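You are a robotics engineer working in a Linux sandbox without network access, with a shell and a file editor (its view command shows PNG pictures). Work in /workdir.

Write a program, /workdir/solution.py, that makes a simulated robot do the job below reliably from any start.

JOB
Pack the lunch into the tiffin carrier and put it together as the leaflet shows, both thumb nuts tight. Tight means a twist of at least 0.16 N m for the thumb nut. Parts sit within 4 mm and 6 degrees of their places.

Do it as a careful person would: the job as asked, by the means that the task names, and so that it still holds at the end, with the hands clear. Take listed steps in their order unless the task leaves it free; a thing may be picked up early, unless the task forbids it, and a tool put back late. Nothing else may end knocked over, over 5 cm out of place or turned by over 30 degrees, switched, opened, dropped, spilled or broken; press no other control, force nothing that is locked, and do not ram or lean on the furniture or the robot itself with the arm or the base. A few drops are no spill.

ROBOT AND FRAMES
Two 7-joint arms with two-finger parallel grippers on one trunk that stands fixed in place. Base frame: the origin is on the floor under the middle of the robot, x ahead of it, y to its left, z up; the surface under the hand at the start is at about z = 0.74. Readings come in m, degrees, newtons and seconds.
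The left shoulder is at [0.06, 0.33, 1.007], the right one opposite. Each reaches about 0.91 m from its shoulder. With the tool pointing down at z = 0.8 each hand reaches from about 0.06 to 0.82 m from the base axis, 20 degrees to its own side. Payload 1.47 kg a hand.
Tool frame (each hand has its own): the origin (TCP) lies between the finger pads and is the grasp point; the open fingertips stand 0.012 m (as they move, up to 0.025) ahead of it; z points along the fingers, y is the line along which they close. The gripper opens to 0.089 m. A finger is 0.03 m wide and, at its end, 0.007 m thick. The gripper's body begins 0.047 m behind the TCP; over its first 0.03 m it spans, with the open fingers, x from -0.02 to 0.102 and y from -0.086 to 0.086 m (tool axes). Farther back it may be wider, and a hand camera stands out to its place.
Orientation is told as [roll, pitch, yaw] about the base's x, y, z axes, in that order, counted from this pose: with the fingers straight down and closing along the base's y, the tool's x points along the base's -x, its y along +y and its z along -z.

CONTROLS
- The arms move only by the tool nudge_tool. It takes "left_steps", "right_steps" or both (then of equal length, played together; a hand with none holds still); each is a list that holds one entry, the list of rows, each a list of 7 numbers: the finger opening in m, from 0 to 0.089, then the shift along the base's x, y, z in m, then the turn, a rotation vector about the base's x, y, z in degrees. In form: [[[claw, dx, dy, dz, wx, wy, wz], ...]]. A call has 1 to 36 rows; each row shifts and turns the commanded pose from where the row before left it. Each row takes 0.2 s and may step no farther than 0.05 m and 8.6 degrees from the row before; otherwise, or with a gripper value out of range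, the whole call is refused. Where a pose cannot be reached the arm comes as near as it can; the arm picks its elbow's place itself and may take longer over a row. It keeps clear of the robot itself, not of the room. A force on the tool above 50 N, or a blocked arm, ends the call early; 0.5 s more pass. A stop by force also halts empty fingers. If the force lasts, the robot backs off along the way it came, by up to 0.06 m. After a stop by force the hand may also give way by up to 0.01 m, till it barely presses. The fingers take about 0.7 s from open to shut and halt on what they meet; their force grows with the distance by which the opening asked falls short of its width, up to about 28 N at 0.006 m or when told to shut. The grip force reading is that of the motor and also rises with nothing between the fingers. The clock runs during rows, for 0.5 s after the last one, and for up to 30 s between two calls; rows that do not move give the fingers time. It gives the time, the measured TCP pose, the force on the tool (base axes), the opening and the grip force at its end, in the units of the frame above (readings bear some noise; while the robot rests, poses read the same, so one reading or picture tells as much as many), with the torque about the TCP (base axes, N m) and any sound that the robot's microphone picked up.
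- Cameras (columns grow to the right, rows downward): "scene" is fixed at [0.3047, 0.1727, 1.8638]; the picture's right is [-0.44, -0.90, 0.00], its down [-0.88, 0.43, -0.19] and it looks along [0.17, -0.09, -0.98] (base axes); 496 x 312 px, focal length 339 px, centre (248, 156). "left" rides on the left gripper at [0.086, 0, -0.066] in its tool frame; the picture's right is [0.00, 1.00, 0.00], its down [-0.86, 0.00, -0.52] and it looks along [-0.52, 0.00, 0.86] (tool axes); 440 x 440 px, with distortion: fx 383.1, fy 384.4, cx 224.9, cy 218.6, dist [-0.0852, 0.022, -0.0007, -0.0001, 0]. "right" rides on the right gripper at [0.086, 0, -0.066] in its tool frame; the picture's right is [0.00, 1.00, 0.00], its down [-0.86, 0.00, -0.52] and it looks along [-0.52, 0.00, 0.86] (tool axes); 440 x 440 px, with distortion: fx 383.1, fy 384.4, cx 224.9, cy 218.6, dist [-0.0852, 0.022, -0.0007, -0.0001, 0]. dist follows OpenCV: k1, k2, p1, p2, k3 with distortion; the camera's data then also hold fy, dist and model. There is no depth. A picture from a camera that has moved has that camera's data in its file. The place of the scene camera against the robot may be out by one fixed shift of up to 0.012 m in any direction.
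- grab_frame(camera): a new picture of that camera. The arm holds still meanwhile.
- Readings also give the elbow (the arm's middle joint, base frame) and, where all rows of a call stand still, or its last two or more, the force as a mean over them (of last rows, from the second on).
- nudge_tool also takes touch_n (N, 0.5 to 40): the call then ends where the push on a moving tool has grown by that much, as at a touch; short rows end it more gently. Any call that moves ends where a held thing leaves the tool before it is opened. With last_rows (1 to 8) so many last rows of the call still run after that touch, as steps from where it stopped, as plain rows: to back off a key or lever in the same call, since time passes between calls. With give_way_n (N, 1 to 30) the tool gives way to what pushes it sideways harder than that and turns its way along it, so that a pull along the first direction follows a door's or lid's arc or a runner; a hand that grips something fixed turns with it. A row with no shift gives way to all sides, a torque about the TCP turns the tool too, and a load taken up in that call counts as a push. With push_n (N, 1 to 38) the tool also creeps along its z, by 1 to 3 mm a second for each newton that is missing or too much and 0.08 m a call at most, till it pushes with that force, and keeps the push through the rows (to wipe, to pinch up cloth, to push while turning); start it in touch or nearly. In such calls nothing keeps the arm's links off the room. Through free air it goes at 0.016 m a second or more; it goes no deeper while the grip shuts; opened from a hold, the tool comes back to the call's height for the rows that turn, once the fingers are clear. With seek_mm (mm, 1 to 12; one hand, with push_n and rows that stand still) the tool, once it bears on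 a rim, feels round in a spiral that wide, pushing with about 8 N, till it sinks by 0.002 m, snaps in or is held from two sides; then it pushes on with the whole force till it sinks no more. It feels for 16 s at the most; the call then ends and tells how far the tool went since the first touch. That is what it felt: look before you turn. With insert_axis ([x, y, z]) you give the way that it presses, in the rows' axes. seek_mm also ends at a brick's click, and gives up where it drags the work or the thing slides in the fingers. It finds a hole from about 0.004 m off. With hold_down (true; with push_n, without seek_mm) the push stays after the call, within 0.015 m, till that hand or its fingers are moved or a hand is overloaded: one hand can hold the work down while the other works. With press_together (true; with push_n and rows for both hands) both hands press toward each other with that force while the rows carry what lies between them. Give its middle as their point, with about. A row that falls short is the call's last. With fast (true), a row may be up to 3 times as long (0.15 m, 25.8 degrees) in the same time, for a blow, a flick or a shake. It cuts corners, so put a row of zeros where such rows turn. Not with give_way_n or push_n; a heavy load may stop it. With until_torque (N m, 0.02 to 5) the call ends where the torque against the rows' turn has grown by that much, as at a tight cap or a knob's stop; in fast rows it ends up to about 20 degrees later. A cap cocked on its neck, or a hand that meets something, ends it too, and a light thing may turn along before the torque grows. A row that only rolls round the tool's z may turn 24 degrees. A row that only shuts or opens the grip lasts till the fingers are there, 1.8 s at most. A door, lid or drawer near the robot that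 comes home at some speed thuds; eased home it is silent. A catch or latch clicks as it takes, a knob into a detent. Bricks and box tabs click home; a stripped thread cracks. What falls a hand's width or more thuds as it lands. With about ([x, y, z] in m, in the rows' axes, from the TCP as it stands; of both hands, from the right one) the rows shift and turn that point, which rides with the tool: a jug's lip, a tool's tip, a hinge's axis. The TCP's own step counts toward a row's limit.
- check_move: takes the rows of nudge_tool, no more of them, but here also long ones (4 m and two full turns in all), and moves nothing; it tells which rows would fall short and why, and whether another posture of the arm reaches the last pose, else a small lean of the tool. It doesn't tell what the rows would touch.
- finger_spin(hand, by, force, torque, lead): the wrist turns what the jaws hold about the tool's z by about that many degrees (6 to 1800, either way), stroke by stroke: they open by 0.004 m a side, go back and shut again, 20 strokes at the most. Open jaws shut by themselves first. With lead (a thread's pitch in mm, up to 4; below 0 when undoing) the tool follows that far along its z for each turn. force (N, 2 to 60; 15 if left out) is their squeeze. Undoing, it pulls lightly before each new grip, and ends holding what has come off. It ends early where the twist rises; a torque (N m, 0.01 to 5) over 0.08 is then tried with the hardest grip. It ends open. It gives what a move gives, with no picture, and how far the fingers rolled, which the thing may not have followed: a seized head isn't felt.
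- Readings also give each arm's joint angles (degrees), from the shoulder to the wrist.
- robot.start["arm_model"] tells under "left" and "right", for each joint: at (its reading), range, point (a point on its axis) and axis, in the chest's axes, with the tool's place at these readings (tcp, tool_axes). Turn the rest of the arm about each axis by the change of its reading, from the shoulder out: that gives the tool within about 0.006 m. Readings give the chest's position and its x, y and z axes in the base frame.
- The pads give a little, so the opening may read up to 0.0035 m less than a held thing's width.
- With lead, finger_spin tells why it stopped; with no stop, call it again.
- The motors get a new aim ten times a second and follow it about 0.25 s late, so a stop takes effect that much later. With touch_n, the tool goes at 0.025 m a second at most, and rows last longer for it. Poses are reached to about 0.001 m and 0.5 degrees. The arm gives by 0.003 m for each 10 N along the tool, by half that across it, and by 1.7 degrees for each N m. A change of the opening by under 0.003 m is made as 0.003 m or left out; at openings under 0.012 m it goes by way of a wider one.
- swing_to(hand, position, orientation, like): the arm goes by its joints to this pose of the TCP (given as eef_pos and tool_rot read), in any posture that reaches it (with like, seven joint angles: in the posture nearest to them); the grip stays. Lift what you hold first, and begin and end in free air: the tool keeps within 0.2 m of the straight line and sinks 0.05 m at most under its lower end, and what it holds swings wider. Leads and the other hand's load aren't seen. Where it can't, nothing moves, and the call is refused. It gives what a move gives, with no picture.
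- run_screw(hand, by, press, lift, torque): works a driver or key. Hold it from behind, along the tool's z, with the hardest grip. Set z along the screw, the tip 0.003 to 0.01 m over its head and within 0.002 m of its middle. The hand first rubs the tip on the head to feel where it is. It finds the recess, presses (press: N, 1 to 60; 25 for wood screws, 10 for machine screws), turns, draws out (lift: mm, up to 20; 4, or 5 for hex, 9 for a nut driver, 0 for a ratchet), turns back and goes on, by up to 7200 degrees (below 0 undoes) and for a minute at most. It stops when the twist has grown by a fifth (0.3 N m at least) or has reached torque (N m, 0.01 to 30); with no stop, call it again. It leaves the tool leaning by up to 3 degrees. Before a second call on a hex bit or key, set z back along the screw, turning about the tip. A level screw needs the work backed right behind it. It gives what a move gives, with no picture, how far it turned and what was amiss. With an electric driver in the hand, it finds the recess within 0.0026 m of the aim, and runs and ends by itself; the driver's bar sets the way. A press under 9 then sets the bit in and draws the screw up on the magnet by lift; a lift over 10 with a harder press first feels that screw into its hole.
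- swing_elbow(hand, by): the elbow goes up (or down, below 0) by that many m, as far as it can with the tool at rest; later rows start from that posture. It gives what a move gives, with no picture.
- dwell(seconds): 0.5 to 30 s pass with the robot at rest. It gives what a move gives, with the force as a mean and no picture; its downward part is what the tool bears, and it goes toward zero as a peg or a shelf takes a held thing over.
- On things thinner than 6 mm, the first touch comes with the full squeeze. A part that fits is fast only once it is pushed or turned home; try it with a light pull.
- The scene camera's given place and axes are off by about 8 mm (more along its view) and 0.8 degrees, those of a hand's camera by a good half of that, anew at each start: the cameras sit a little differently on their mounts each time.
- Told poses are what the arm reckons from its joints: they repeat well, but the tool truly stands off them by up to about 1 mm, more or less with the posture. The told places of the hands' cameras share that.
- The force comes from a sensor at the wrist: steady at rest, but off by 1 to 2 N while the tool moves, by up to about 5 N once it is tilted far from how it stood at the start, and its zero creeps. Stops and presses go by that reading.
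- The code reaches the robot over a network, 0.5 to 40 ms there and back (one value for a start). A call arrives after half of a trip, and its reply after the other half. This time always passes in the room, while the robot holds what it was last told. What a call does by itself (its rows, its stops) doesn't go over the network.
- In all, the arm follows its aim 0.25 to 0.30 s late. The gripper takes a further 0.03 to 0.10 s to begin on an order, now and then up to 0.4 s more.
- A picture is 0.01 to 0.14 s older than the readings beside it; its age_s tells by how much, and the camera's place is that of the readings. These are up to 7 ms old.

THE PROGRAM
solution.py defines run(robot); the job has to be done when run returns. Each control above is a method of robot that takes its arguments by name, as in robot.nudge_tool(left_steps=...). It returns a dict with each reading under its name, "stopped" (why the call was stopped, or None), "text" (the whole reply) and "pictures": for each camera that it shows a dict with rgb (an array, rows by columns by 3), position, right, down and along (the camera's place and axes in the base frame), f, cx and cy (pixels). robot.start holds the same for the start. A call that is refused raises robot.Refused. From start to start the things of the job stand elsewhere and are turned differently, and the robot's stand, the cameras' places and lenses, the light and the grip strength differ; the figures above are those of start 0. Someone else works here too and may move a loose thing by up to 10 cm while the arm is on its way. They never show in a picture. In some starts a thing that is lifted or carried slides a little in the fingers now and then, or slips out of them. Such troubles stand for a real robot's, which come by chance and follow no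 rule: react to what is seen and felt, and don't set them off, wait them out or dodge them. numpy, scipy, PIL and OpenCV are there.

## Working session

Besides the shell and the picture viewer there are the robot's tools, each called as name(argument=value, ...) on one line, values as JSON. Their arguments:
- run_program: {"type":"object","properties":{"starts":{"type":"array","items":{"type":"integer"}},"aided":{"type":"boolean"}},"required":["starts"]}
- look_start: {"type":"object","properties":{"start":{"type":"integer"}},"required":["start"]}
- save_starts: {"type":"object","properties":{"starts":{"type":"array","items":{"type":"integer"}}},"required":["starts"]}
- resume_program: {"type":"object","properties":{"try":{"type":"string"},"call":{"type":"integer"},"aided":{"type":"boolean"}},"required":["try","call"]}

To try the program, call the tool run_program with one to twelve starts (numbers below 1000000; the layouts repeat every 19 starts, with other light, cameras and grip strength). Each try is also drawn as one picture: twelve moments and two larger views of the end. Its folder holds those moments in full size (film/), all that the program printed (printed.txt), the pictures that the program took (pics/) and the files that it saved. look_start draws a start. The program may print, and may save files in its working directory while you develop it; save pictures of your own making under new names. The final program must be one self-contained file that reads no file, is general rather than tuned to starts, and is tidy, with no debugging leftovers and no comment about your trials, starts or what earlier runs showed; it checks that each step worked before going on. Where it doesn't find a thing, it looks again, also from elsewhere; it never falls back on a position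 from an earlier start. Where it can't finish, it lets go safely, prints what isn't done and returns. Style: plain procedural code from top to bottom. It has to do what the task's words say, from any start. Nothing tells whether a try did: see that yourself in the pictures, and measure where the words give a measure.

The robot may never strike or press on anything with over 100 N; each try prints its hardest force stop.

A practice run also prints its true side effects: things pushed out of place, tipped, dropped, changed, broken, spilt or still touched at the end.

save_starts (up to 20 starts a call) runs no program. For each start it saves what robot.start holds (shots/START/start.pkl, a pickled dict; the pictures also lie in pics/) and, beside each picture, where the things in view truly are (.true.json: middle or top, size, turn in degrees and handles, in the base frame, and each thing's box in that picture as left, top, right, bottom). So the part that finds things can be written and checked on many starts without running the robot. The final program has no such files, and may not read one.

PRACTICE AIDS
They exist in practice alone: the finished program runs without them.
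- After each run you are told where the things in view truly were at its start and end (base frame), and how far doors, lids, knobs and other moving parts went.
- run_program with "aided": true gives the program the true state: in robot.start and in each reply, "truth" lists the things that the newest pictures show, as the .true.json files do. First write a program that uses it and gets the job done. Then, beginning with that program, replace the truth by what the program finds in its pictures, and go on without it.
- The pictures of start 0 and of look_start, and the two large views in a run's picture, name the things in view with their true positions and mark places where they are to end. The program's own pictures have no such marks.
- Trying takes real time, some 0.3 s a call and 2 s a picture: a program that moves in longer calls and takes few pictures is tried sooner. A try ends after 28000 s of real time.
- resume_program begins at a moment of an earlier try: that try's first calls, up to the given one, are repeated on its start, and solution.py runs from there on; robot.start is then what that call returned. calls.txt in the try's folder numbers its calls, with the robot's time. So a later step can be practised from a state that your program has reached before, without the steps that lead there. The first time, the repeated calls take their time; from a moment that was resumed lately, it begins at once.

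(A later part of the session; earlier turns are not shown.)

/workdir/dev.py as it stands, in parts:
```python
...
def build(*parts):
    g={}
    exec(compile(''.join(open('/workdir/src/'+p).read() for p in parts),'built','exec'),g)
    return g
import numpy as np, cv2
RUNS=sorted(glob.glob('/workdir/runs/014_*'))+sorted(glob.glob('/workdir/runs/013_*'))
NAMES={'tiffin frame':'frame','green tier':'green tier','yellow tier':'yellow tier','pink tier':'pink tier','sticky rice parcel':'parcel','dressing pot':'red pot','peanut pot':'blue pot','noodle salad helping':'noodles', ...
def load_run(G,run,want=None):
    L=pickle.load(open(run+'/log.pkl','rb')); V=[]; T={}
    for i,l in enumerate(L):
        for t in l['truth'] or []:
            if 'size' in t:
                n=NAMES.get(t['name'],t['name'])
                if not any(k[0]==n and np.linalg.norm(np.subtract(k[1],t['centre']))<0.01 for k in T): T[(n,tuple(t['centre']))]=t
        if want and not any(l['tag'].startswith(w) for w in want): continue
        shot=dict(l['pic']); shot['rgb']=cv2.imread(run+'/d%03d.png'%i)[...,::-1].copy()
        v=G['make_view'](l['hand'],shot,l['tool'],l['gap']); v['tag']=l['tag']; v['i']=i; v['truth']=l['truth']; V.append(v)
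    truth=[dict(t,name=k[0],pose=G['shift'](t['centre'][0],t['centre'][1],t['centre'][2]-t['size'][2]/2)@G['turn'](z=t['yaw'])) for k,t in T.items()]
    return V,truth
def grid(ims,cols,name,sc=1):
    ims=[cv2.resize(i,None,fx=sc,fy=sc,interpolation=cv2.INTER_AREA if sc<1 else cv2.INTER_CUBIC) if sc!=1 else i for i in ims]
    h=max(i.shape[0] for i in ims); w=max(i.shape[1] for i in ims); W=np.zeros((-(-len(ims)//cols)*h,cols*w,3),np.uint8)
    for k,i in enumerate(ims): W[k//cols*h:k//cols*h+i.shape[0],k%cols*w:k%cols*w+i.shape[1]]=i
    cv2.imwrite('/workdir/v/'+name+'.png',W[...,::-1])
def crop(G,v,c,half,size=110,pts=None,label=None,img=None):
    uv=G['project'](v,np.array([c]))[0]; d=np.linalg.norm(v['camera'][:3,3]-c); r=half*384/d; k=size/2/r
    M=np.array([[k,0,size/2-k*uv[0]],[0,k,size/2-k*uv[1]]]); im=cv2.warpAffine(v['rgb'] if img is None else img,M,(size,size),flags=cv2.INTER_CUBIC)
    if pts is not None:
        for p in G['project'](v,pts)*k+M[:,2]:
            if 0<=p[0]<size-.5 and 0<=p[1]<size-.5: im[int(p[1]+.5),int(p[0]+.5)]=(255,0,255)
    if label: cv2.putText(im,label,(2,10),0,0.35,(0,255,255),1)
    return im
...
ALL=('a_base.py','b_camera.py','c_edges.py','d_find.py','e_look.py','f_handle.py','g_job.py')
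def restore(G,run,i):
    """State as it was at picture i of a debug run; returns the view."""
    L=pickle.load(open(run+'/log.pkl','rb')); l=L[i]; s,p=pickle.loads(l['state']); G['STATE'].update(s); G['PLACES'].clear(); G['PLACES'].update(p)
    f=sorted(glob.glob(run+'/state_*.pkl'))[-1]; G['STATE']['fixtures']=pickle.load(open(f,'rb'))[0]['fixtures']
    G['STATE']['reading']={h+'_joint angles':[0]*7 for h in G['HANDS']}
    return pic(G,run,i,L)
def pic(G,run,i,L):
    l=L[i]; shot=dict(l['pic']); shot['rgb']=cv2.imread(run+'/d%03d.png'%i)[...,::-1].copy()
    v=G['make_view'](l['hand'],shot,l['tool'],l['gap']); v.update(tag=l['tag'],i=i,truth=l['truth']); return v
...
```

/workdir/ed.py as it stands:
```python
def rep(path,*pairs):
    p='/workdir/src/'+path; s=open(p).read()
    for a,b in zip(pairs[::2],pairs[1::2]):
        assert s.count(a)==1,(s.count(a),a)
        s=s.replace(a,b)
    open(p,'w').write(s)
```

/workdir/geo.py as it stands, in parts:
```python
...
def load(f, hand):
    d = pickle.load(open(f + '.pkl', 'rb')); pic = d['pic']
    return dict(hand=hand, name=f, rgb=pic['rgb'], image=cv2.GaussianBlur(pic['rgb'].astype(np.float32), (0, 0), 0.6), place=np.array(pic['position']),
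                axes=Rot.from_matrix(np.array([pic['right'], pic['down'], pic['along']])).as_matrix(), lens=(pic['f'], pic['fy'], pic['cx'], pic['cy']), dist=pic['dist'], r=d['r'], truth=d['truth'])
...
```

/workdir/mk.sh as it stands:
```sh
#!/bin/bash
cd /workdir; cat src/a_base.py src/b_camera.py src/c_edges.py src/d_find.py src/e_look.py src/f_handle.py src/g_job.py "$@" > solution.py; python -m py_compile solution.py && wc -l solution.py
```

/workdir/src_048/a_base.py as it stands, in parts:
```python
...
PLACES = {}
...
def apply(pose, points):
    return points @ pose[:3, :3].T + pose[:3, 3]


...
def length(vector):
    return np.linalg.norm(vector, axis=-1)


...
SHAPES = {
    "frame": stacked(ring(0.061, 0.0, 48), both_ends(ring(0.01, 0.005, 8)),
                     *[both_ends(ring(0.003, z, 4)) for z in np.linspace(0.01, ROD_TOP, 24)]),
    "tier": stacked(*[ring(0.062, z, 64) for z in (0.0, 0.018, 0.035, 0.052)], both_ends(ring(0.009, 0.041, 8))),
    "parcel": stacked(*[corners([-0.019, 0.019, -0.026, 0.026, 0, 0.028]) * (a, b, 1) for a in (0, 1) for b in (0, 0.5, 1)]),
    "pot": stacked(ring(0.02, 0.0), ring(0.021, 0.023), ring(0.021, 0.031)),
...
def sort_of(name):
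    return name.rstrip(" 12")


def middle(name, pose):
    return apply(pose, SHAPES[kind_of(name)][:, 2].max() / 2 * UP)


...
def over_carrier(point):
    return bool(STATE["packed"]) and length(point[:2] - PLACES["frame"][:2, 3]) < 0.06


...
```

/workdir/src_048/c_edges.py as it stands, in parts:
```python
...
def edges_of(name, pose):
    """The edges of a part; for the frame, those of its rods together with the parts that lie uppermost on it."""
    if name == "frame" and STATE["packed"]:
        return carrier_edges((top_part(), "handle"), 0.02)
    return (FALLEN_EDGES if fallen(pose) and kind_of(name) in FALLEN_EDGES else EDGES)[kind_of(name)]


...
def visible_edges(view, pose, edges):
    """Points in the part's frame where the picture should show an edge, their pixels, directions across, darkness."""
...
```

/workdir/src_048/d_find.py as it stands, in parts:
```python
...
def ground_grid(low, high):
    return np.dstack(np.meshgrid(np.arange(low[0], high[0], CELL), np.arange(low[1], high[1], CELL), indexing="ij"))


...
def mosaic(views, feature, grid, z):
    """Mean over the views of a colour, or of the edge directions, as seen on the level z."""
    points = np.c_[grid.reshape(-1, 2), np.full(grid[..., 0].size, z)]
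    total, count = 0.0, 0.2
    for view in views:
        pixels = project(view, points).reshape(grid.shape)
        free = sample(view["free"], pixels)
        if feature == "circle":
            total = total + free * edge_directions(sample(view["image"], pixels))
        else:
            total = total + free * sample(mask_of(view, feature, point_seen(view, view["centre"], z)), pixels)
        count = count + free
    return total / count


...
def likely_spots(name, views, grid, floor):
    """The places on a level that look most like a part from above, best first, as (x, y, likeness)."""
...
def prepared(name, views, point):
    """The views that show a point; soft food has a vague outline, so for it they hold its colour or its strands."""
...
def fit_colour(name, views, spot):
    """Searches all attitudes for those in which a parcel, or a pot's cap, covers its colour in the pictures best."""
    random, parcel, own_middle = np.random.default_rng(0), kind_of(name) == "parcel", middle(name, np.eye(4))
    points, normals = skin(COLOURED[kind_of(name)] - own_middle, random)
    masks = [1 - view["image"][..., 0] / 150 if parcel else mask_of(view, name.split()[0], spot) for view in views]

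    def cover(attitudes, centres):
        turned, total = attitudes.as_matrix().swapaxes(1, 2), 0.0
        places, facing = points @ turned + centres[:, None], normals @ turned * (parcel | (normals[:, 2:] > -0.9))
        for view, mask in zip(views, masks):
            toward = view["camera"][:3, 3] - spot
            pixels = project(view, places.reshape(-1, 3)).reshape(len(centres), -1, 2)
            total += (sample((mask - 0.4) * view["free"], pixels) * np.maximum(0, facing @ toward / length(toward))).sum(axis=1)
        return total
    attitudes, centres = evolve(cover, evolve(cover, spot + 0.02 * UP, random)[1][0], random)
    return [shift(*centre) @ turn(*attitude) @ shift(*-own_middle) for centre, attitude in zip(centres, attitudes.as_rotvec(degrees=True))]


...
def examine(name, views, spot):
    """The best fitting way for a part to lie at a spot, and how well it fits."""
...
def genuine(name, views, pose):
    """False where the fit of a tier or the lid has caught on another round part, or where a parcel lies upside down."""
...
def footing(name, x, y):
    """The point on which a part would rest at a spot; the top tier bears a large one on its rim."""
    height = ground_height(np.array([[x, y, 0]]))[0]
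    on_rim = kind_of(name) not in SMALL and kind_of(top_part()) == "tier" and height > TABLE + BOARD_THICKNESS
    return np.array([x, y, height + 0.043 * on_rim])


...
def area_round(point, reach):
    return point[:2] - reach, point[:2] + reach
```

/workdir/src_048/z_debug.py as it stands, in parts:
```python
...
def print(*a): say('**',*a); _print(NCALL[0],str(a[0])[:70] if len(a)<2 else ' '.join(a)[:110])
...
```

```bash
cd /workdir; cat > t47.py <<'EOF'
"""t47.py RUN name i ...: details of locate on near looks"""
from dev import *
G=build(*ALL); globals().update({k:v for k,v in G.items() if k not in('grid',)}); run='/workdir/runs/'+sys.argv[1]; n=sys.argv[2]
L=pickle.load(open(run+'/log.pkl','rb')); ims=[]
for i in map(int,sys.argv[3:]):
    restore(G,run,i); V=[pic(G,run,j,L) for j in (i-1,i)]; c=middle(n,PLACES[n])
    t=min([t for j in (i-1,i) for t in L[j]['truth'] if NAMES.get(t['name'])==sort_of(n)],key=lambda t:length(c-t['centre']))
    x,y,lk=min(likely_spots(n,V,ground_grid(*area_round(c,.14)),footing(n,*c[:2])[2]),key=lambda s:length(s[:2]-c[:2]))
    P,s=examine(n,V,footing(n,x,y)); W=prepared(n,V,c)
    print(i,'lk%.2f s%.2f'%(lk,s),genuine(n,V,P),((middle(n,P)-t['centre'])*1e3).round(),'zrow',P[2,:3].round(2),t['tilt'],t['size'],'low %.1f'%((apply(P,SHAPES['parcel'])[:,2].min()-footing(n,x,y)[2])*1e3))
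    for v in V: ims.append(crop(G,v,middle(n,P),.06,[(P,edges_of(n,P))]) if 0 else None)
EOF
grep -n "^def " dev.py; python t47.py 047_start62 "parcel 2" 84 92 100 108 116 124 132 168 176 184 216 237 253 285
```

```text
2:def build(*parts):
9:def load_run(G,run,want=None):
21:def grid(ims,cols,name,sc=1):
26:def crop(G,v,c,half,size=110,pts=None,label=None,img=None):
34:def setup(G,run,want):
40:def err(G,n,P,t):
44:def restore(G,run,i):
50:def pic(G,run,i,L):
53:def overlay(G,v,pose,edges,sc=2,col=(255,0,255),im=None):
84 lk0.55 s0.63 True [-1. -3.  0.] zrow [ 0.12 -0.95  0.29] 90 [0.038, 0.052, 0.028] low -4.9
92 lk0.45 s0.50 True [-4. -2. -4.] zrow [-0.74  0.63 -0.22] 90 [0.038, 0.052, 0.028] low -12.1
100 lk0.46 s0.49 True [2. 4. 1.] zrow [-0.36  0.92  0.12] 90 [0.038, 0.052, 0.028] low -5.3
108 lk0.46 s0.54 True [-5.  4. -5.] zrow [-0.57  0.81  0.14] 90 [0.038, 0.052, 0.028] low -13.3
116 lk0.46 s0.48 True [-6. -3.  3.] zrow [-0.48  0.83 -0.3 ] 90 [0.038, 0.052, 0.028] low -6.2
124 lk0.47 s0.55 True [-5.  3. -2.] zrow [-0.62  0.73  0.3 ] 90 [0.038, 0.052, 0.028] low -10.4
132 lk0.45 s0.45 True [1. 4. 0.] zrow [-0.45  0.89  0.1 ] 90 [0.038, 0.052, 0.028] low -6.7
168 lk0.40 s0.52 True [ -1.  -5. -10.] zrow [-0.  0. -1.] 90 [0.038, 0.052, 0.028] low 1.7
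176 lk0.40 s0.47 True [ -6.  -4. -10.] zrow [-0.  0. -1.] 90 [0.038, 0.052, 0.028] low 1.7
184 lk0.40 s0.51 True [ -2.  -5. -10.] zrow [-0.  0. -1.] 90 [0.038, 0.052, 0.028] low 1.7
216 lk0.40 s0.60 True [-3.  3.  4.] zrow [ 0.1   0.93 -0.36] 90 [0.038, 0.052, 0.028] low -0.9
237 lk0.39 s0.54 True [ -0.  -3. -10.] zrow [-0.2   0.98  0.07] 90 [0.038, 0.052, 0.028] low -14.2
253 lk0.47 s0.54 True [-6.  3. -6.] zrow [-0.57  0.8   0.15] 90 [0.038, 0.052, 0.028] low -14.1
285 lk0.47 s0.60 True [-3.  5.  5.] zrow [-0.38  0.87  0.31] 90 [0.038, 0.052, 0.028] low -3.4
```

```bash
cd /workdir && cat src/c_edges.py; cat dev.py
```

```text
# ---------------------------------------------------------------- fitting parts to edges

def edge_rows(points, tangents, face_a, face_b, tube=0.0, dark=False):
    """Edge samples: point, tangent, normals of the two faces that meet there, radius of a round bar, darkness."""
    sides = [(points, sign * tangents, face_a, face_b) for sign in ((1, -1) if tube else (1,))]
    return np.vstack([np.column_stack([np.broadcast_to(column, points.shape) for column in side]
                                      + [np.full((len(points), 2), (tube, dark))]) for side in sides])


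def circle_edge(radius, z, count, x=0.0, faces=(1, 0), keep=lambda radial: slice(None), **bar):
    """`faces`: the flat face looks up (1), down (-1) or is absent (0); the round face looks out (1) or in (-1)."""
    radial = ring(1.0, 0.0, count)
    radial = radial[keep(radial)]
    return edge_rows(radial * radius + (x, 0, z), np.cross(UP, radial), faces[0] * UP, faces[1] * radial, **bar)


def line_edge(start, end, count, tube=0.0):
    """A straight edge, or with `tube` both sides of a round bar."""
    tangent = np.subtract(end, start) / length(np.subtract(end, start))
    return edge_rows(np.linspace(start, end, count), tangent, 0 * UP, 0 * UP, tube)


def cylinder_edges(radius, bottom, top, count):
    return stacked(circle_edge(radius, top, count, faces=(1, 1)), circle_edge(radius, bottom, count, faces=(-1, 1)),
                   line_edge((0, 0, bottom + 0.001), (0, 0, top - 0.001), 5, radius))


def eyelets(z, hole, face=1):
    return [edge for side in (1, -1) for edge in (
        circle_edge(hole, z, 16, side * ROD_OFFSET, (face, 0)),
        circle_edge(0.009, z, 28, side * ROD_OFFSET, (face, 0), keep=lambda radial: side * radial[:, 0] > -0.5))]


def rod_edges(bottom):
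    count = int((ROD_TOP - bottom) / 0.005) + 4
    return stacked(*[edge for x in (ROD_OFFSET, -ROD_OFFSET) for edge in (
        line_edge((x, 0, bottom), (x, 0, ROD_TOP - 0.001), count, 0.003), circle_edge(0.003, ROD_TOP, 12, x))])


def strand_edges(radius, z, slope):
    """One turn of the noodles' oval nest, where its surface slopes by some degrees."""
    radial = ring(1.0, 0.0, int(2400 * radius) + 8)
    tangents = np.cross(UP, radial) * (1.66, 1, 1)
    tangents /= length(tangents)[:, None]
    face = np.cos(np.radians(slope)) * UP + np.sin(np.radians(slope)) * np.cross(tangents, UP)
    return edge_rows(radial * (1.66 * radius, radius, 0) + z * UP, tangents, face, face)


RIM = circle_edge(0.061, 0.0506, 72, tube=0.002, dark=True)
BAR = line_edge((-0.031, 0, 0.0683), (0.031, 0, 0.0683), 20, 0.0077)
EDGES = {
    "frame": stacked(circle_edge(0.061, 0.005, 72, keep=lambda radial: np.abs(radial[:, 1]) > 0.17), rod_edges(0.02)),
    "tier": stacked(RIM, *eyelets(0.0423, 0.00425)),
    "lid": circle_edge(0.0622, 0.0089, 96),
    "handle": stacked(BAR, *eyelets(0.0398, 0.0038)),
    "nut": stacked(cylinder_edges(0.0122, 0.0045, 0.0139, 40), circle_edge(0.0034, 0.0139, 16),
                   circle_edge(0.008, 0.0004, 24, faces=(-1, 0)), circle_edge(0.0042, 0.0004, 16, faces=(-1, 0))),
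    "pot": stacked(cylinder_edges(0.0207, 0.0226, 0.031, 48), circle_edge(0.019, 0.0, 32, faces=(-1, 0)),
                   line_edge((0, 0, 0.002), (0, 0, 0.02), 12, 0.0195)),
    "parcel": stacked(*[ring(radius, z, 12) + corner for radius, z in ((0.0009, 0.0), (0.0055, 0.01), (0.0055, 0.0235), (0.0021, 0.0297))
                        for corner in rectangle((0.0248, 0.0384))]),
    "noodles": stacked(*[strand_edges(radius, 0.03, 0) for radius in np.linspace(0.004, 0.021, 9)], strand_edges(0.023, 0.027, 45),
                       strand_edges(0.0245, 0.023, 70), strand_edges(0.0255, 0.018, 85), strand_edges(0.026, 0.012, 90)),
}
FALLEN_EDGES = {  # what shows of a part that has fallen over, where that is something else
    "tier": stacked(EDGES["tier"], *eyelets(0.036, 0.0044, -1), circle_edge(0.0625, 0.052, 48, faces=(0, 1)),
                    circle_edge(0.0625, 0.0042, 120, faces=(-1, 1)), circle_edge(0.0562, 0.0, 36, faces=(-1, 0)),
                    line_edge((0, 0, 0.006), (0, 0, 0.05), 12, 0.0625)),
    "handle": stacked(BAR, *[line_edge((-0.066, 0.006, z), (0.066, 0.006, z), 28) for z in (0.0362, 0.04)],
                      *[line_edge((x, 0.0053, 0.043), (x, 0.0053, 0.07), 8) for x in (-0.0374, -0.0344, 0.0344, 0.0374)],
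                      *[cylinder_edges(0.009, 0.0007, 0.0407, 16) + np.eye(14)[0] * x for x in (ROD_OFFSET, -ROD_OFFSET)]),
}
HELD_EDGES = {  # what the camera sees of a part that is in its own hand
    "lid": EDGES["lid"], "nut": EDGES["nut"],
    "tier": stacked(circle_edge(0.0606, 0.052, 144, tube=0.0018, dark=True), circle_edge(0.0623, 0.0047, 96, faces=(0, 1)), *eyelets(0.0429, 0.0046)),
    "handle": stacked(*eyelets(0.0398, 0.0041)[:2], *[line_edge((0.04, y, 0.04), (0.066, y, 0.04), 12) for y in (0.0062, -0.0062)],
                      line_edge((0, 0, 0.0683), (0.028, 0, 0.0683), 12, 0.0078), line_edge((0.0327, -0.004, 0.0735), (0.0327, 0.004, 0.0735), 12),
                      line_edge((0.0373, -0.005, 0.04), (0.0373, 0.005, 0.04), 8)),
}
ROD_END = stacked(line_edge((0, 0, 0.185), (0, 0, 0.1955), 12, 0.003), circle_edge(0.003, 0.1957, 24, faces=(0, -1)), circle_edge(0.0022, ROD_TOP, 12))
SLEEVE = stacked(circle_edge(0.009, 0.183, 36), circle_edge(0.0039, 0.183, 24, faces=(0, 1)), line_edge((0, 0, 0.165), (0, 0, 0.18), 8, 0.009))


def carrier_edges(parts, lowest):
    """Edges of the rods, as far as they stand free over a height, and of some packed parts, with the nuts that are on."""
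    bare = max([lowest] + [SEATS[name] + 0.044 for name in STATE["packed"] if kind_of(name) in ("tier", "handle")])
    edges = stacked(rod_edges(bare), *[EDGES[kind_of(part)] + np.eye(14)[2] * SEATS[part] for part in parts if part in STATE["packed"]])
    for seat in [seat[:3, 3] for name, seat in STATE["packed"].items() if kind_of(name) == "nut"]:
        edges = stacked(edges[length(edges[:, :2] - seat[:2]) > 0.012], EDGES["nut"] + np.r_[seat, np.zeros(11)])
    return edges


def edges_of(name, pose):
    """The edges of a part; for the frame, those of its rods together with the parts that lie uppermost on it."""
    if name == "frame" and STATE["packed"]:
        return carrier_edges((top_part(), "handle"), 0.02)
    return (FALLEN_EDGES if fallen(pose) and kind_of(name) in FALLEN_EDGES else EDGES)[kind_of(name)]


def outline_edges(view, pose, solid):
    """Edge samples spread evenly round the outline of a convex solid."""
    order = cv2.convexHull(project(view, apply(pose, solid)).astype(np.float32), clockwise=True, returnPoints=False).ravel()
    loop = solid[np.r_[order, order[0]]]
    run = np.r_[0, np.cumsum(length(np.diff(loop, axis=0)))]
    points = np.transpose([np.interp(np.arange(48) / 48 * run[-1], run, axis) for axis in loop.T])
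    tangents = np.roll(points, -1, axis=0) - np.roll(points, 1, axis=0)
    return edge_rows(points, tangents / length(tangents)[:, None], 0 * UP, 0 * UP, dark=True)


def visible_edges(view, pose, edges):
    """Points in the part's frame where the picture should show an edge, their pixels, directions across, darkness."""
    if edges.shape[1] == 3:
        edges = outline_edges(view, pose, edges)
    toward = apply(inverse(pose), view["camera"][:3, 3]) - edges[:, :3]
    toward /= length(toward)[:, None]
    sideways = np.cross(edges[:, 3:6], toward)
    points = edges[:, :3] + edges[:, 12:13] * sideways / length(sideways)[:, None]
    pixels = project(view, apply(pose, points))
    along = project(view, apply(pose, points + 1e-4 * edges[:, 3:6])) - pixels
    across = along[:, ::-1] * (-1, 1) / length(along)[:, None]
    faces = edges[:, 6:12].reshape(-1, 2, 3)
    facing = ((faces * toward[:, None]).sum(axis=2).max(axis=1) > 0.03) | ~faces.any(axis=(1, 2))
    seen = facing & ((length(sideways) > 0.75) | (edges[:, 12] < 0.01)) & (sample(view["free"], pixels[None])[0] > 0)
    return points[seen], pixels[seen], across[seen], edges[seen, 13:] > 0


def contrast(inner, outer, dark):
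    """Size of a colour step; for a dark bar only a step up to a brighter outside counts."""
    return length(outer - inner) * ~(dark & ((outer - inner).sum(axis=2) < 0))


def edge_profiles(view, pixels, across, dark, span):
    """Contrast at half-pixel steps across each expected edge."""
    steps = np.arange(-span - 1.5, span + 1.6, 0.5)
    line = pixels[:, None] + across[:, None] * steps[:, None]
    along = (across[:, ::-1] * (1, -1))[:, None]
    colours = sum(sample(view["image"], line + offset * along) for offset in (-1, 0, 1)) / 3
    return steps[2:-2], contrast(colours[:, :-4], colours[:, 4:], dark)


def nearest_edges(view, pose, edges, span):
    """For each expected edge the best one within `span` pixels: part points, found pixels, directions, offsets."""
    points, pixels, across, dark = visible_edges(view, pose, edges)
    if not len(points):
        return points, pixels, across, np.zeros(0)
    steps, strength = edge_profiles(view, pixels, across, dark, span)
    peak = (strength[:, 1:-1] >= strength[:, :-2]) & (strength[:, 1:-1] > strength[:, 2:]) & (strength[:, 1:-1] > 12)
    score = peak * np.sqrt(strength[:, 1:-1]) * np.exp(-(steps[1:-1] / span) ** 2)
    best, row = score.argmax(axis=1) + 1, np.arange(len(points))
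    before, top, after = strength[row, best - 1], strength[row, best], strength[row, best + 1]
    offset = steps[best] + 0.25 * (before - after) / np.minimum(before - 2 * top + after, -1e-6)
    offset[~peak.any(axis=1)] = np.nan
    return points, pixels + across * offset[:, None], across, offset


def edge_misses(view, pose, found):
    points, pixels, across, _ = found
    return np.nan_to_num(((project(view, apply(pose, points)) - pixels) * across).sum(axis=1))


def edge_score(views, pose, edges, tolerance=0.8):
    """Share of the expected edges that the pictures show within `tolerance` pixels."""
    offsets = np.concatenate([nearest_edges(view, pose, edges, 3)[3] for view in views])
    return (np.abs(offsets) < tolerance).sum() / max(len(offsets), 20)


def edge_support(view, pose, edges, shifts=np.zeros((1, 2))):
    """Summed colour change across the expected edges, for each of some shifts in the picture."""
    _, pixels, across, dark = visible_edges(view, pose, edges)
    if not len(pixels):
        return np.zeros(len(shifts))
    spots, step = pixels[:, None] + shifts, 1.5 * across[:, None]
    return np.sqrt(contrast(sample(view["image"], spots - step), sample(view["image"], spots + step), dark)).sum(axis=0)


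def shifts_within(reach):
    return np.mgrid[-reach:reach + 1:2, -reach:reach + 1:2].reshape(2, -1).T


def matched_edges(view, pose, edges, span):
    """Like `nearest_edges`; over a wide span the edges are looked for all together."""
    if span < 10:
        return nearest_edges(view, pose, edges, span)
    points, pixels, across, _ = visible_edges(view, pose, edges)
    shifts = shifts_within(span)
    return points, pixels + shifts[edge_support(view, pose, edges, shifts).argmax()], across, None


def solve(misses, change, scale):
    """Least squares that discounts misses beyond `scale` pixels; `change` counts in expected spreads."""
    for _ in range(4):
        miss = misses(change)
        slopes = np.transpose([(misses(change + 1e-3 * axis) - miss) / 1e-3 for axis in np.eye(len(change))])
        step = np.zeros(len(change))
        for _ in range(4):
            weighted = slopes.T / (1 + ((miss + slopes @ step) / scale) ** 2) / scale ** 2
            step = -np.linalg.solve(weighted @ slopes + np.eye(len(change)), weighted @ miss + change)
        change = change + step
        if np.abs(slopes @ step).max(initial=0) < 1:
            break
    return change


def fit_edges(views, start, edges, spread, spans, axes=np.eye(4)):
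    """Pose that lays the edges on the pictures; `spread` is the doubt about `start` (m and degrees) in `axes` of the part."""
    def posed(trial):
        return varied(start @ axes, trial * spread) @ inverse(axes)
    change = np.zeros(6)
    for span in spans:
        found = [matched_edges(view, posed(change), edges, span) for view in views]
        change = solve(lambda trial: np.concatenate([edge_misses(view, posed(trial), edge) for view, edge in zip(views, found)]),
                       change, min(span / 4, 3))
    return posed(change)


def line_directions(view):
    """Per pixel a vector: its size tells how clear a fine line is there, its angle is twice that of the line's normal."""
    grey = np.log(view["rgb"].astype(np.float32).mean(axis=2) + 10)
    fine = cv2.GaussianBlur(grey, (0, 0), 0.6) - cv2.GaussianBlur(grey, (0, 0), 1.8)
    slope = cv2.Sobel(fine, -1, 1, 0) + 1j * cv2.Sobel(fine, -1, 0, 1)
    doubled = slope ** 2 / (np.abs(slope) ** 2 + 0.04)
    return cv2.GaussianBlur(np.dstack([doubled.real, doubled.imag]).astype(np.float32), (0, 0), 1.5)


def strand_score(views, pose):
    """How well the line directions in some views follow the strands of the noodles; about 1 at the best."""
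    agreement = []
    for view in views:
        _, pixels, across, _ = visible_edges(view, pose, EDGES["noodles"])
        if len(pixels):
            agreement += list((sample(view["image"], pixels[None])[0] @ (1, 1j) / (across @ (1, 1j)) ** 2).real)
    return 2.5 * sum(agreement) / max(len(agreement), 150)


def fit_strands(views, start):
    def posed(trial):
        return start @ shift(*0.004 * trial[:2]) @ turn(z=8 * trial[2])
    options = {"initial_simplex": np.eye(4, 3), "xatol": 0.04, "fatol": 0.002}
    return posed(minimize(lambda trial: -strand_score(views, posed(trial)), np.zeros(3), method="Nelder-Mead", options=options).x)


def fit_part(name, views, start, spread, spans=(12, 8, 6, 4, 3, 2.5)):
    """A part's pose near `start`; `spread` is the doubt about its middle, in the base's axes."""
    if name == "noodles":
        return fit_strands(views, start)
    return fit_edges(views, start, edges_of(name, start), spread, spans, inverse(start) @ shift(*middle(name, start)))


def fit_mount(hand, views, start, edges):
    """Finds how the camera really sits, from views of one round part that lies flat; tells how well they then agree."""
    spread = np.array([0.01, 0.01, 0.0002, 0.02, 0.02, 0] + [0.004] * 3 + [0.4] * 3 + [0.1, 0.1])

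    def adopt(trial):
        part, STATE["mount"][hand] = np.split(trial * spread, [6])
        for view in views:
            view["camera"] = camera_pose(view)
        return varied(start, part)

    def misses(trial):
        pose = adopt(trial)
        return np.concatenate([edge_misses(view, pose, edge) for view, edge in zip(views, found)])
    change = np.zeros(len(spread))
    for span in (36, 14, 8, 6, 4, 3, 2, 2):
        found = [matched_edges(view, adopt(change), edges, span) for view in views]
        change = solve(misses, change, min(span / 4, 3))
    return min(edge_score([view], adopt(change), edges, 1.5) for view in views)

import pickle,glob,sys,os,time
def build(*parts):
    g={}
    exec(compile(''.join(open('/workdir/src/'+p).read() for p in parts),'built','exec'),g)
    return g
import numpy as np, cv2
RUNS=sorted(glob.glob('/workdir/runs/014_*'))+sorted(glob.glob('/workdir/runs/013_*'))
NAMES={'tiffin frame':'frame','green tier':'green tier','yellow tier':'yellow tier','pink tier':'pink tier','sticky rice parcel':'parcel','dressing pot':'red pot','peanut pot':'blue pot','noodle salad helping':'noodles','tiffin lid':'lid','carrying handle':'handle','thumb nut':'nut'}
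def load_run(G,run,want=None):
    L=pickle.load(open(run+'/log.pkl','rb')); V=[]; T={}
    for i,l in enumerate(L):
        for t in l['truth'] or []:
            if 'size' in t:
                n=NAMES.get(t['name'],t['name'])
                if not any(k[0]==n and np.linalg.norm(np.subtract(k[1],t['centre']))<0.01 for k in T): T[(n,tuple(t['centre']))]=t
        if want and not any(l['tag'].startswith(w) for w in want): continue
        shot=dict(l['pic']); shot['rgb']=cv2.imread(run+'/d%03d.png'%i)[...,::-1].copy()
        v=G['make_view'](l['hand'],shot,l['tool'],l['gap']); v['tag']=l['tag']; v['i']=i; v['truth']=l['truth']; V.append(v)
    truth=[dict(t,name=k[0],pose=G['shift'](t['centre'][0],t['centre'][1],t['centre'][2]-t['size'][2]/2)@G['turn'](z=t['yaw'])) for k,t in T.items()]
    return V,truth
def grid(ims,cols,name,sc=1):
    ims=[cv2.resize(i,None,fx=sc,fy=sc,interpolation=cv2.INTER_AREA if sc<1 else cv2.INTER_CUBIC) if sc!=1 else i for i in ims]
    h=max(i.shape[0] for i in ims); w=max(i.shape[1] for i in ims); W=np.zeros((-(-len(ims)//cols)*h,cols*w,3),np.uint8)
    for k,i in enumerate(ims): W[k//cols*h:k//cols*h+i.shape[0],k%cols*w:k%cols*w+i.shape[1]]=i
    cv2.imwrite('/workdir/v/'+name+'.png',W[...,::-1])
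def crop(G,v,c,half,size=110,pts=None,label=None,img=None):
    uv=G['project'](v,np.array([c]))[0]; d=np.linalg.norm(v['camera'][:3,3]-c); r=half*384/d; k=size/2/r
    M=np.array([[k,0,size/2-k*uv[0]],[0,k,size/2-k*uv[1]]]); im=cv2.warpAffine(v['rgb'] if img is None else img,M,(size,size),flags=cv2.INTER_CUBIC)
    if pts is not None:
        for p in G['project'](v,pts)*k+M[:,2]:
            if 0<=p[0]<size-.5 and 0<=p[1]<size-.5: im[int(p[1]+.5),int(p[0]+.5)]=(255,0,255)
    if label: cv2.putText(im,label,(2,10),0,0.35,(0,255,255),1)
    return im
def setup(G,run,want):
    S=G['STATE']; S['mount']=pickle.load(open('/workdir/mounts.pkl','rb'))[run]; V,T=load_run(G,run,want)
    for h in G['HANDS']:
        S['gains'][h]=np.ones(3); G['balance_colours'](h,[v for v in V if v['hand']==h and v['tag']=='survey'])
    S['boards']=[(t['pose'],np.array(t['size'][:2])) for t in T if 'board' in t['name']]
    return V,T
def err(G,n,P,t):
    d=(G['middle'](n,P)-t['centre'])*1000; y=(G['heading_of'](P[:3,0])-t['yaw']+90)%180-90 if G['kind_of'](n) not in G['ROUND'] else 0
    return '%.0f,%.0f,%.0f y%.0f t%.0f%s'%(*d,y,G['tilt_of'](P),'/%d'%t['tilt'] if t['tilt'] else '')
ALL=('a_base.py','b_camera.py','c_edges.py','d_find.py','e_look.py','f_handle.py','g_job.py')
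def restore(G,run,i):
    """State as it was at picture i of a debug run; returns the view."""
    L=pickle.load(open(run+'/log.pkl','rb')); l=L[i]; s,p=pickle.loads(l['state']); G['STATE'].update(s); G['PLACES'].clear(); G['PLACES'].update(p)
    f=sorted(glob.glob(run+'/state_*.pkl'))[-1]; G['STATE']['fixtures']=pickle.load(open(f,'rb'))[0]['fixtures']
    G['STATE']['reading']={h+'_joint angles':[0]*7 for h in G['HANDS']}
    return pic(G,run,i,L)
def pic(G,run,i,L):
    l=L[i]; shot=dict(l['pic']); shot['rgb']=cv2.imread(run+'/d%03d.png'%i)[...,::-1].copy()
    v=G['make_view'](l['hand'],shot,l['tool'],l['gap']); v.update(tag=l['tag'],i=i,truth=l['truth']); return v
def overlay(G,v,pose,edges,sc=2,col=(255,0,255),im=None):
    im=cv2.resize(v['rgb'],None,fx=sc,fy=sc,interpolation=cv2.INTER_CUBIC) if im is None else im
    for p in G['visible_edges'](v,pose,edges)[1]: cv2.circle(im,tuple(np.round((p+.5)*sc-.5).astype(int).tolist()),1,col,-1)
    return im
```

```bash
cd /workdir && python - <<'EOF'
s=open('t47.py').read()
s=s.replace("    for v in V: ims.append(crop(G,v,middle(n,P),.06,[(P,edges_of(n,P))]) if 0 else None)\n","""    for v,w in zip(V,W):
        pts=apply(P,visible_edges(w,P,edges_of(n,P))[0]); ims.append(crop(G,v,t['centre'],.05,200,pts,str(i))); ims.append(crop(G,v,t['centre'],.05,200,pts,img=np.dstack([w['image'],w['image'][...,:1]]).astype(np.uint8)))
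grid(ims,4,'a')
""")
open('t47.py','w').write(s)
EOF
python t47.py 047_start62 "parcel 2" 92 108 168 237
```

```text
92 lk0.45 s0.50 True [-4. -2. -4.] zrow [-0.74  0.63 -0.22] 90 [0.038, 0.052, 0.028] low -12.1
108 lk0.46 s0.54 True [-5.  4. -5.] zrow [-0.57  0.81  0.14] 90 [0.038, 0.052, 0.028] low -13.3
168 lk0.40 s0.52 True [ -1.  -5. -10.] zrow [-0.  0. -1.] 90 [0.038, 0.052, 0.028] low 1.7
237 lk0.39 s0.54 True [ -0.  -3. -10.] zrow [-0.2   0.98  0.07] 90 [0.038, 0.052, 0.028] low -14.2
```

View /workdir/v/a.png

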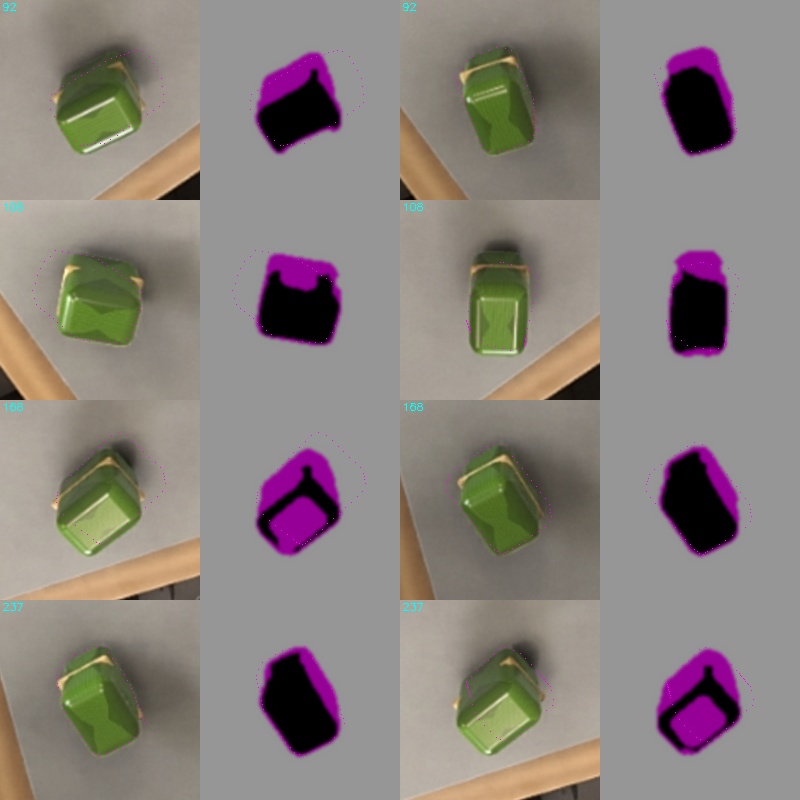

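```bash
cd /workdir && python - <<'EOF'
from ed import rep
rep('d_find.py','''    masks = [1 - view["image"][..., 0] / 150 if parcel''','''    masks = [1 - view["image"] @ np.float32([0.4, 0.6]) / 150 if parcel''',
'''        return total
    attitudes, centres = evolve''','''        return total * (1 - 20 * np.maximum(0, spot[2] - places[..., 2].min(axis=1)))
    attitudes, centres = evolve''')
EOF
python t47.py 047_start62 "parcel 2" 84 92 100 108 116 124 132 168 176 184 216 237 253 285;  python t47.py 047_start60 "parcel 2" 78 84
```

```text
84 lk0.55 s0.63 True [-1. -3.  0.] zrow [ 0.12 -0.95  0.29] 90 [0.038, 0.052, 0.028] low -4.8
92 lk0.45 s0.74 True [0. 1. 0.] zrow [-0.04  0.99  0.1 ] 90 [0.038, 0.052, 0.028] low -1.8
100 lk0.46 s0.73 True [1. 1. 1.] zrow [-0.04  0.99  0.11] 90 [0.038, 0.052, 0.028] low -1.4
108 lk0.46 s0.70 True [-0.  1. -2.] zrow [0.02 1.   0.05] 90 [0.038, 0.052, 0.028] low -2.6
116 lk0.46 s0.75 True [1. 1. 1.] zrow [-0.03  0.99  0.1 ] 90 [0.038, 0.052, 0.028] low -0.4
124 lk0.47 s0.74 True [-1.  1. -1.] zrow [-0.02  0.99  0.1 ] 90 [0.038, 0.052, 0.028] low -2.8
132 lk0.45 s0.74 True [1. 2. 1.] zrow [-0.03  1.    0.09] 90 [0.038, 0.052, 0.028] low -0.7
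168 lk0.40 s0.78 True [1. 1. 0.] zrow [0.01 1.   0.1 ] 90 [0.038, 0.052, 0.028] low -1.4
176 lk0.40 s0.75 True [1. 1. 0.] zrow [ 0.02 -1.    0.08] 90 [0.038, 0.052, 0.028] low -1.0
184 lk0.40 s0.80 True [ 1.  0. -0.] zrow [0.01 1.   0.1 ] 90 [0.038, 0.052, 0.028] low -1.6
216 lk0.40 s0.70 True [-1.  1. -1.] zrow [-0.01  1.    0.05] 90 [0.038, 0.052, 0.028] low -2.1
237 lk0.39 s0.84 True [ 1.  0. -0.] zrow [-0.03 -1.    0.09] 90 [0.038, 0.052, 0.028] low -1.6
253 lk0.47 s0.67 True [-1. -0. -2.] zrow [0.01 1.   0.04] 90 [0.038, 0.052, 0.028] low -3.0
285 lk0.47 s0.76 True [-1.  1. -2.] zrow [0.05 0.99 0.1 ] 90 [0.038, 0.052, 0.028] low -4.6
78 lk0.49 s0.49 True [ -2.  -2. -12.] zrow [-0.11  0.08 -0.99] 93 [0.038, 0.052, 0.028] low 5.2
84 lk0.43 s0.47 True [-1. -4. -6.] zrow [0.75 0.66 0.05] 93 [0.038, 0.052, 0.028] low -2.8
```

```bash
cd /workdir && python - <<'EOF'
from ed import rep
rep('d_find.py','''    masks = [1 - view["image"] @ np.float32([0.4, 0.6]) / 150 if parcel''','''    greens = np.float32((1, 0) if over_carrier(spot) else (0.4, 0.6))  # the paler green is also that of a tier
    masks = [1 - view["image"] @ greens / 150 if parcel''')
EOF
python t47.py 047_start60 "parcel 2" 78 84; grep -n "look\|take\|\*\*" runs/047_start60/dbg.txt | sed -n 5,24p | cut -c1-170
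```

```text
78 lk0.49 s0.64 True [ 3. -1. -1.] zrow [-0.56  0.83  0.03] 93 [0.038, 0.052, 0.028] low 1.5
84 lk0.43 s0.45 True [-1. -6. -5.] zrow [0.67 0.74 0.06] 93 [0.038, 0.052, 0.028] low -2.4
29: 276  359s look right parcel 2 at [0.268 0.111 0.754] err [ 0.6 -0.5  0. ] y-0.3 t0/0
31: 298  390s take right parcel 2 fit True c0.07 at [0.268 0.111 0.754] err [ 0.5 -0.2  0. ] y0.1 t0/0 gap 0.0508 3.7
33: 301  396s ** Setback: dropped parcel 2.
39: 370  489s look right parcel 2 at [0.417 0.081 0.778] err [-0.2 -9.8 -9. ] y88.9 t22/93
40: 374  498s take right parcel 2 move False c1.89 at [0.417 0.081 0.778] err [-0.2 -9.8 -9. ] y88.9 t22/93 gap 0.0888 0.1
42: 392  522s look left parcel 2 at [0.408 0.147 0.771] err [-1.2  0.5  4.8] y-2.3 t20/0
44: 410  552s take left parcel 2 move True c1.94 at [0.408 0.147 0.771] err [-0.9  0.3  4.6] y-1.8 t20/0 gap 0.0512 5.1
49: 439  586s look left parcel 2 at [0.559 0.208 0.754] err [-0.8 -0.1  0. ] y0.5 t0/0
51: 461  615s take left parcel 2 fit True c0.00 at [0.559 0.208 0.754] err [-0.6 -0.2  0. ] y0.3 t0/0 gap 0.0504 4.4
55: 473  631s ** Setback: the parcel 2 does not go into its tier.
61: 557  739s look left parcel 2 at [0.56  0.21  0.754] err [0.4 0.2 0. ] y0.2 t0/0
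63: 581  770s take left parcel 2 fit True c0.00 at [0.56  0.21  0.754] err [0.4 0.2 0. ] y-0.3 t0/0 gap 0.0504 5.5
67: 593  786s ** Setback: the parcel 2 does not go into its tier.
74: 677  894s look left parcel 2 at [0.56  0.211 0.754] err [-0.2 -0.3  0. ] y0.0 t0/0
76: 699  924s take left parcel 2 fit True c0.00 at [0.56  0.211 0.754] err [-0.  -0.3  0. ] y0.1 t0/0 gap 0.0508 4.2
80: 711  939s ** Setback: the parcel 2 does not go into its tier.
86: 795 1047s look left parcel 2 at [0.559 0.211 0.754] err [-0.6 -0.4  0. ] y0.5 t0/0
88: 817 1076s take left parcel 2 fit True c0.00 at [0.56  0.211 0.754] err [-0.4 -0.5  0. ] y0.3 t0/0 gap 0.0504 5.2
92: 825 1088s ** Setback: the parcel 2 does not go into its tier.
93: 825 1088s ** Not done (gave up after 5 attempts): parcel 2, yellow tier, red pot, blue pot, pink tier, noodles, lid, handle, nut 1, nut 2, tightening the nuts
```

View /workdir/v/a.png

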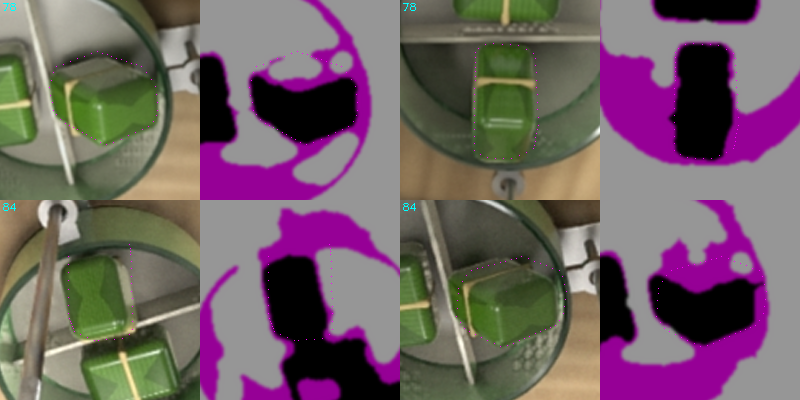

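```bash
cd /workdir && ./mk.sh src/z_debug.py; pgrep -fa "python t_"
```

```text
2122 solution.py
```

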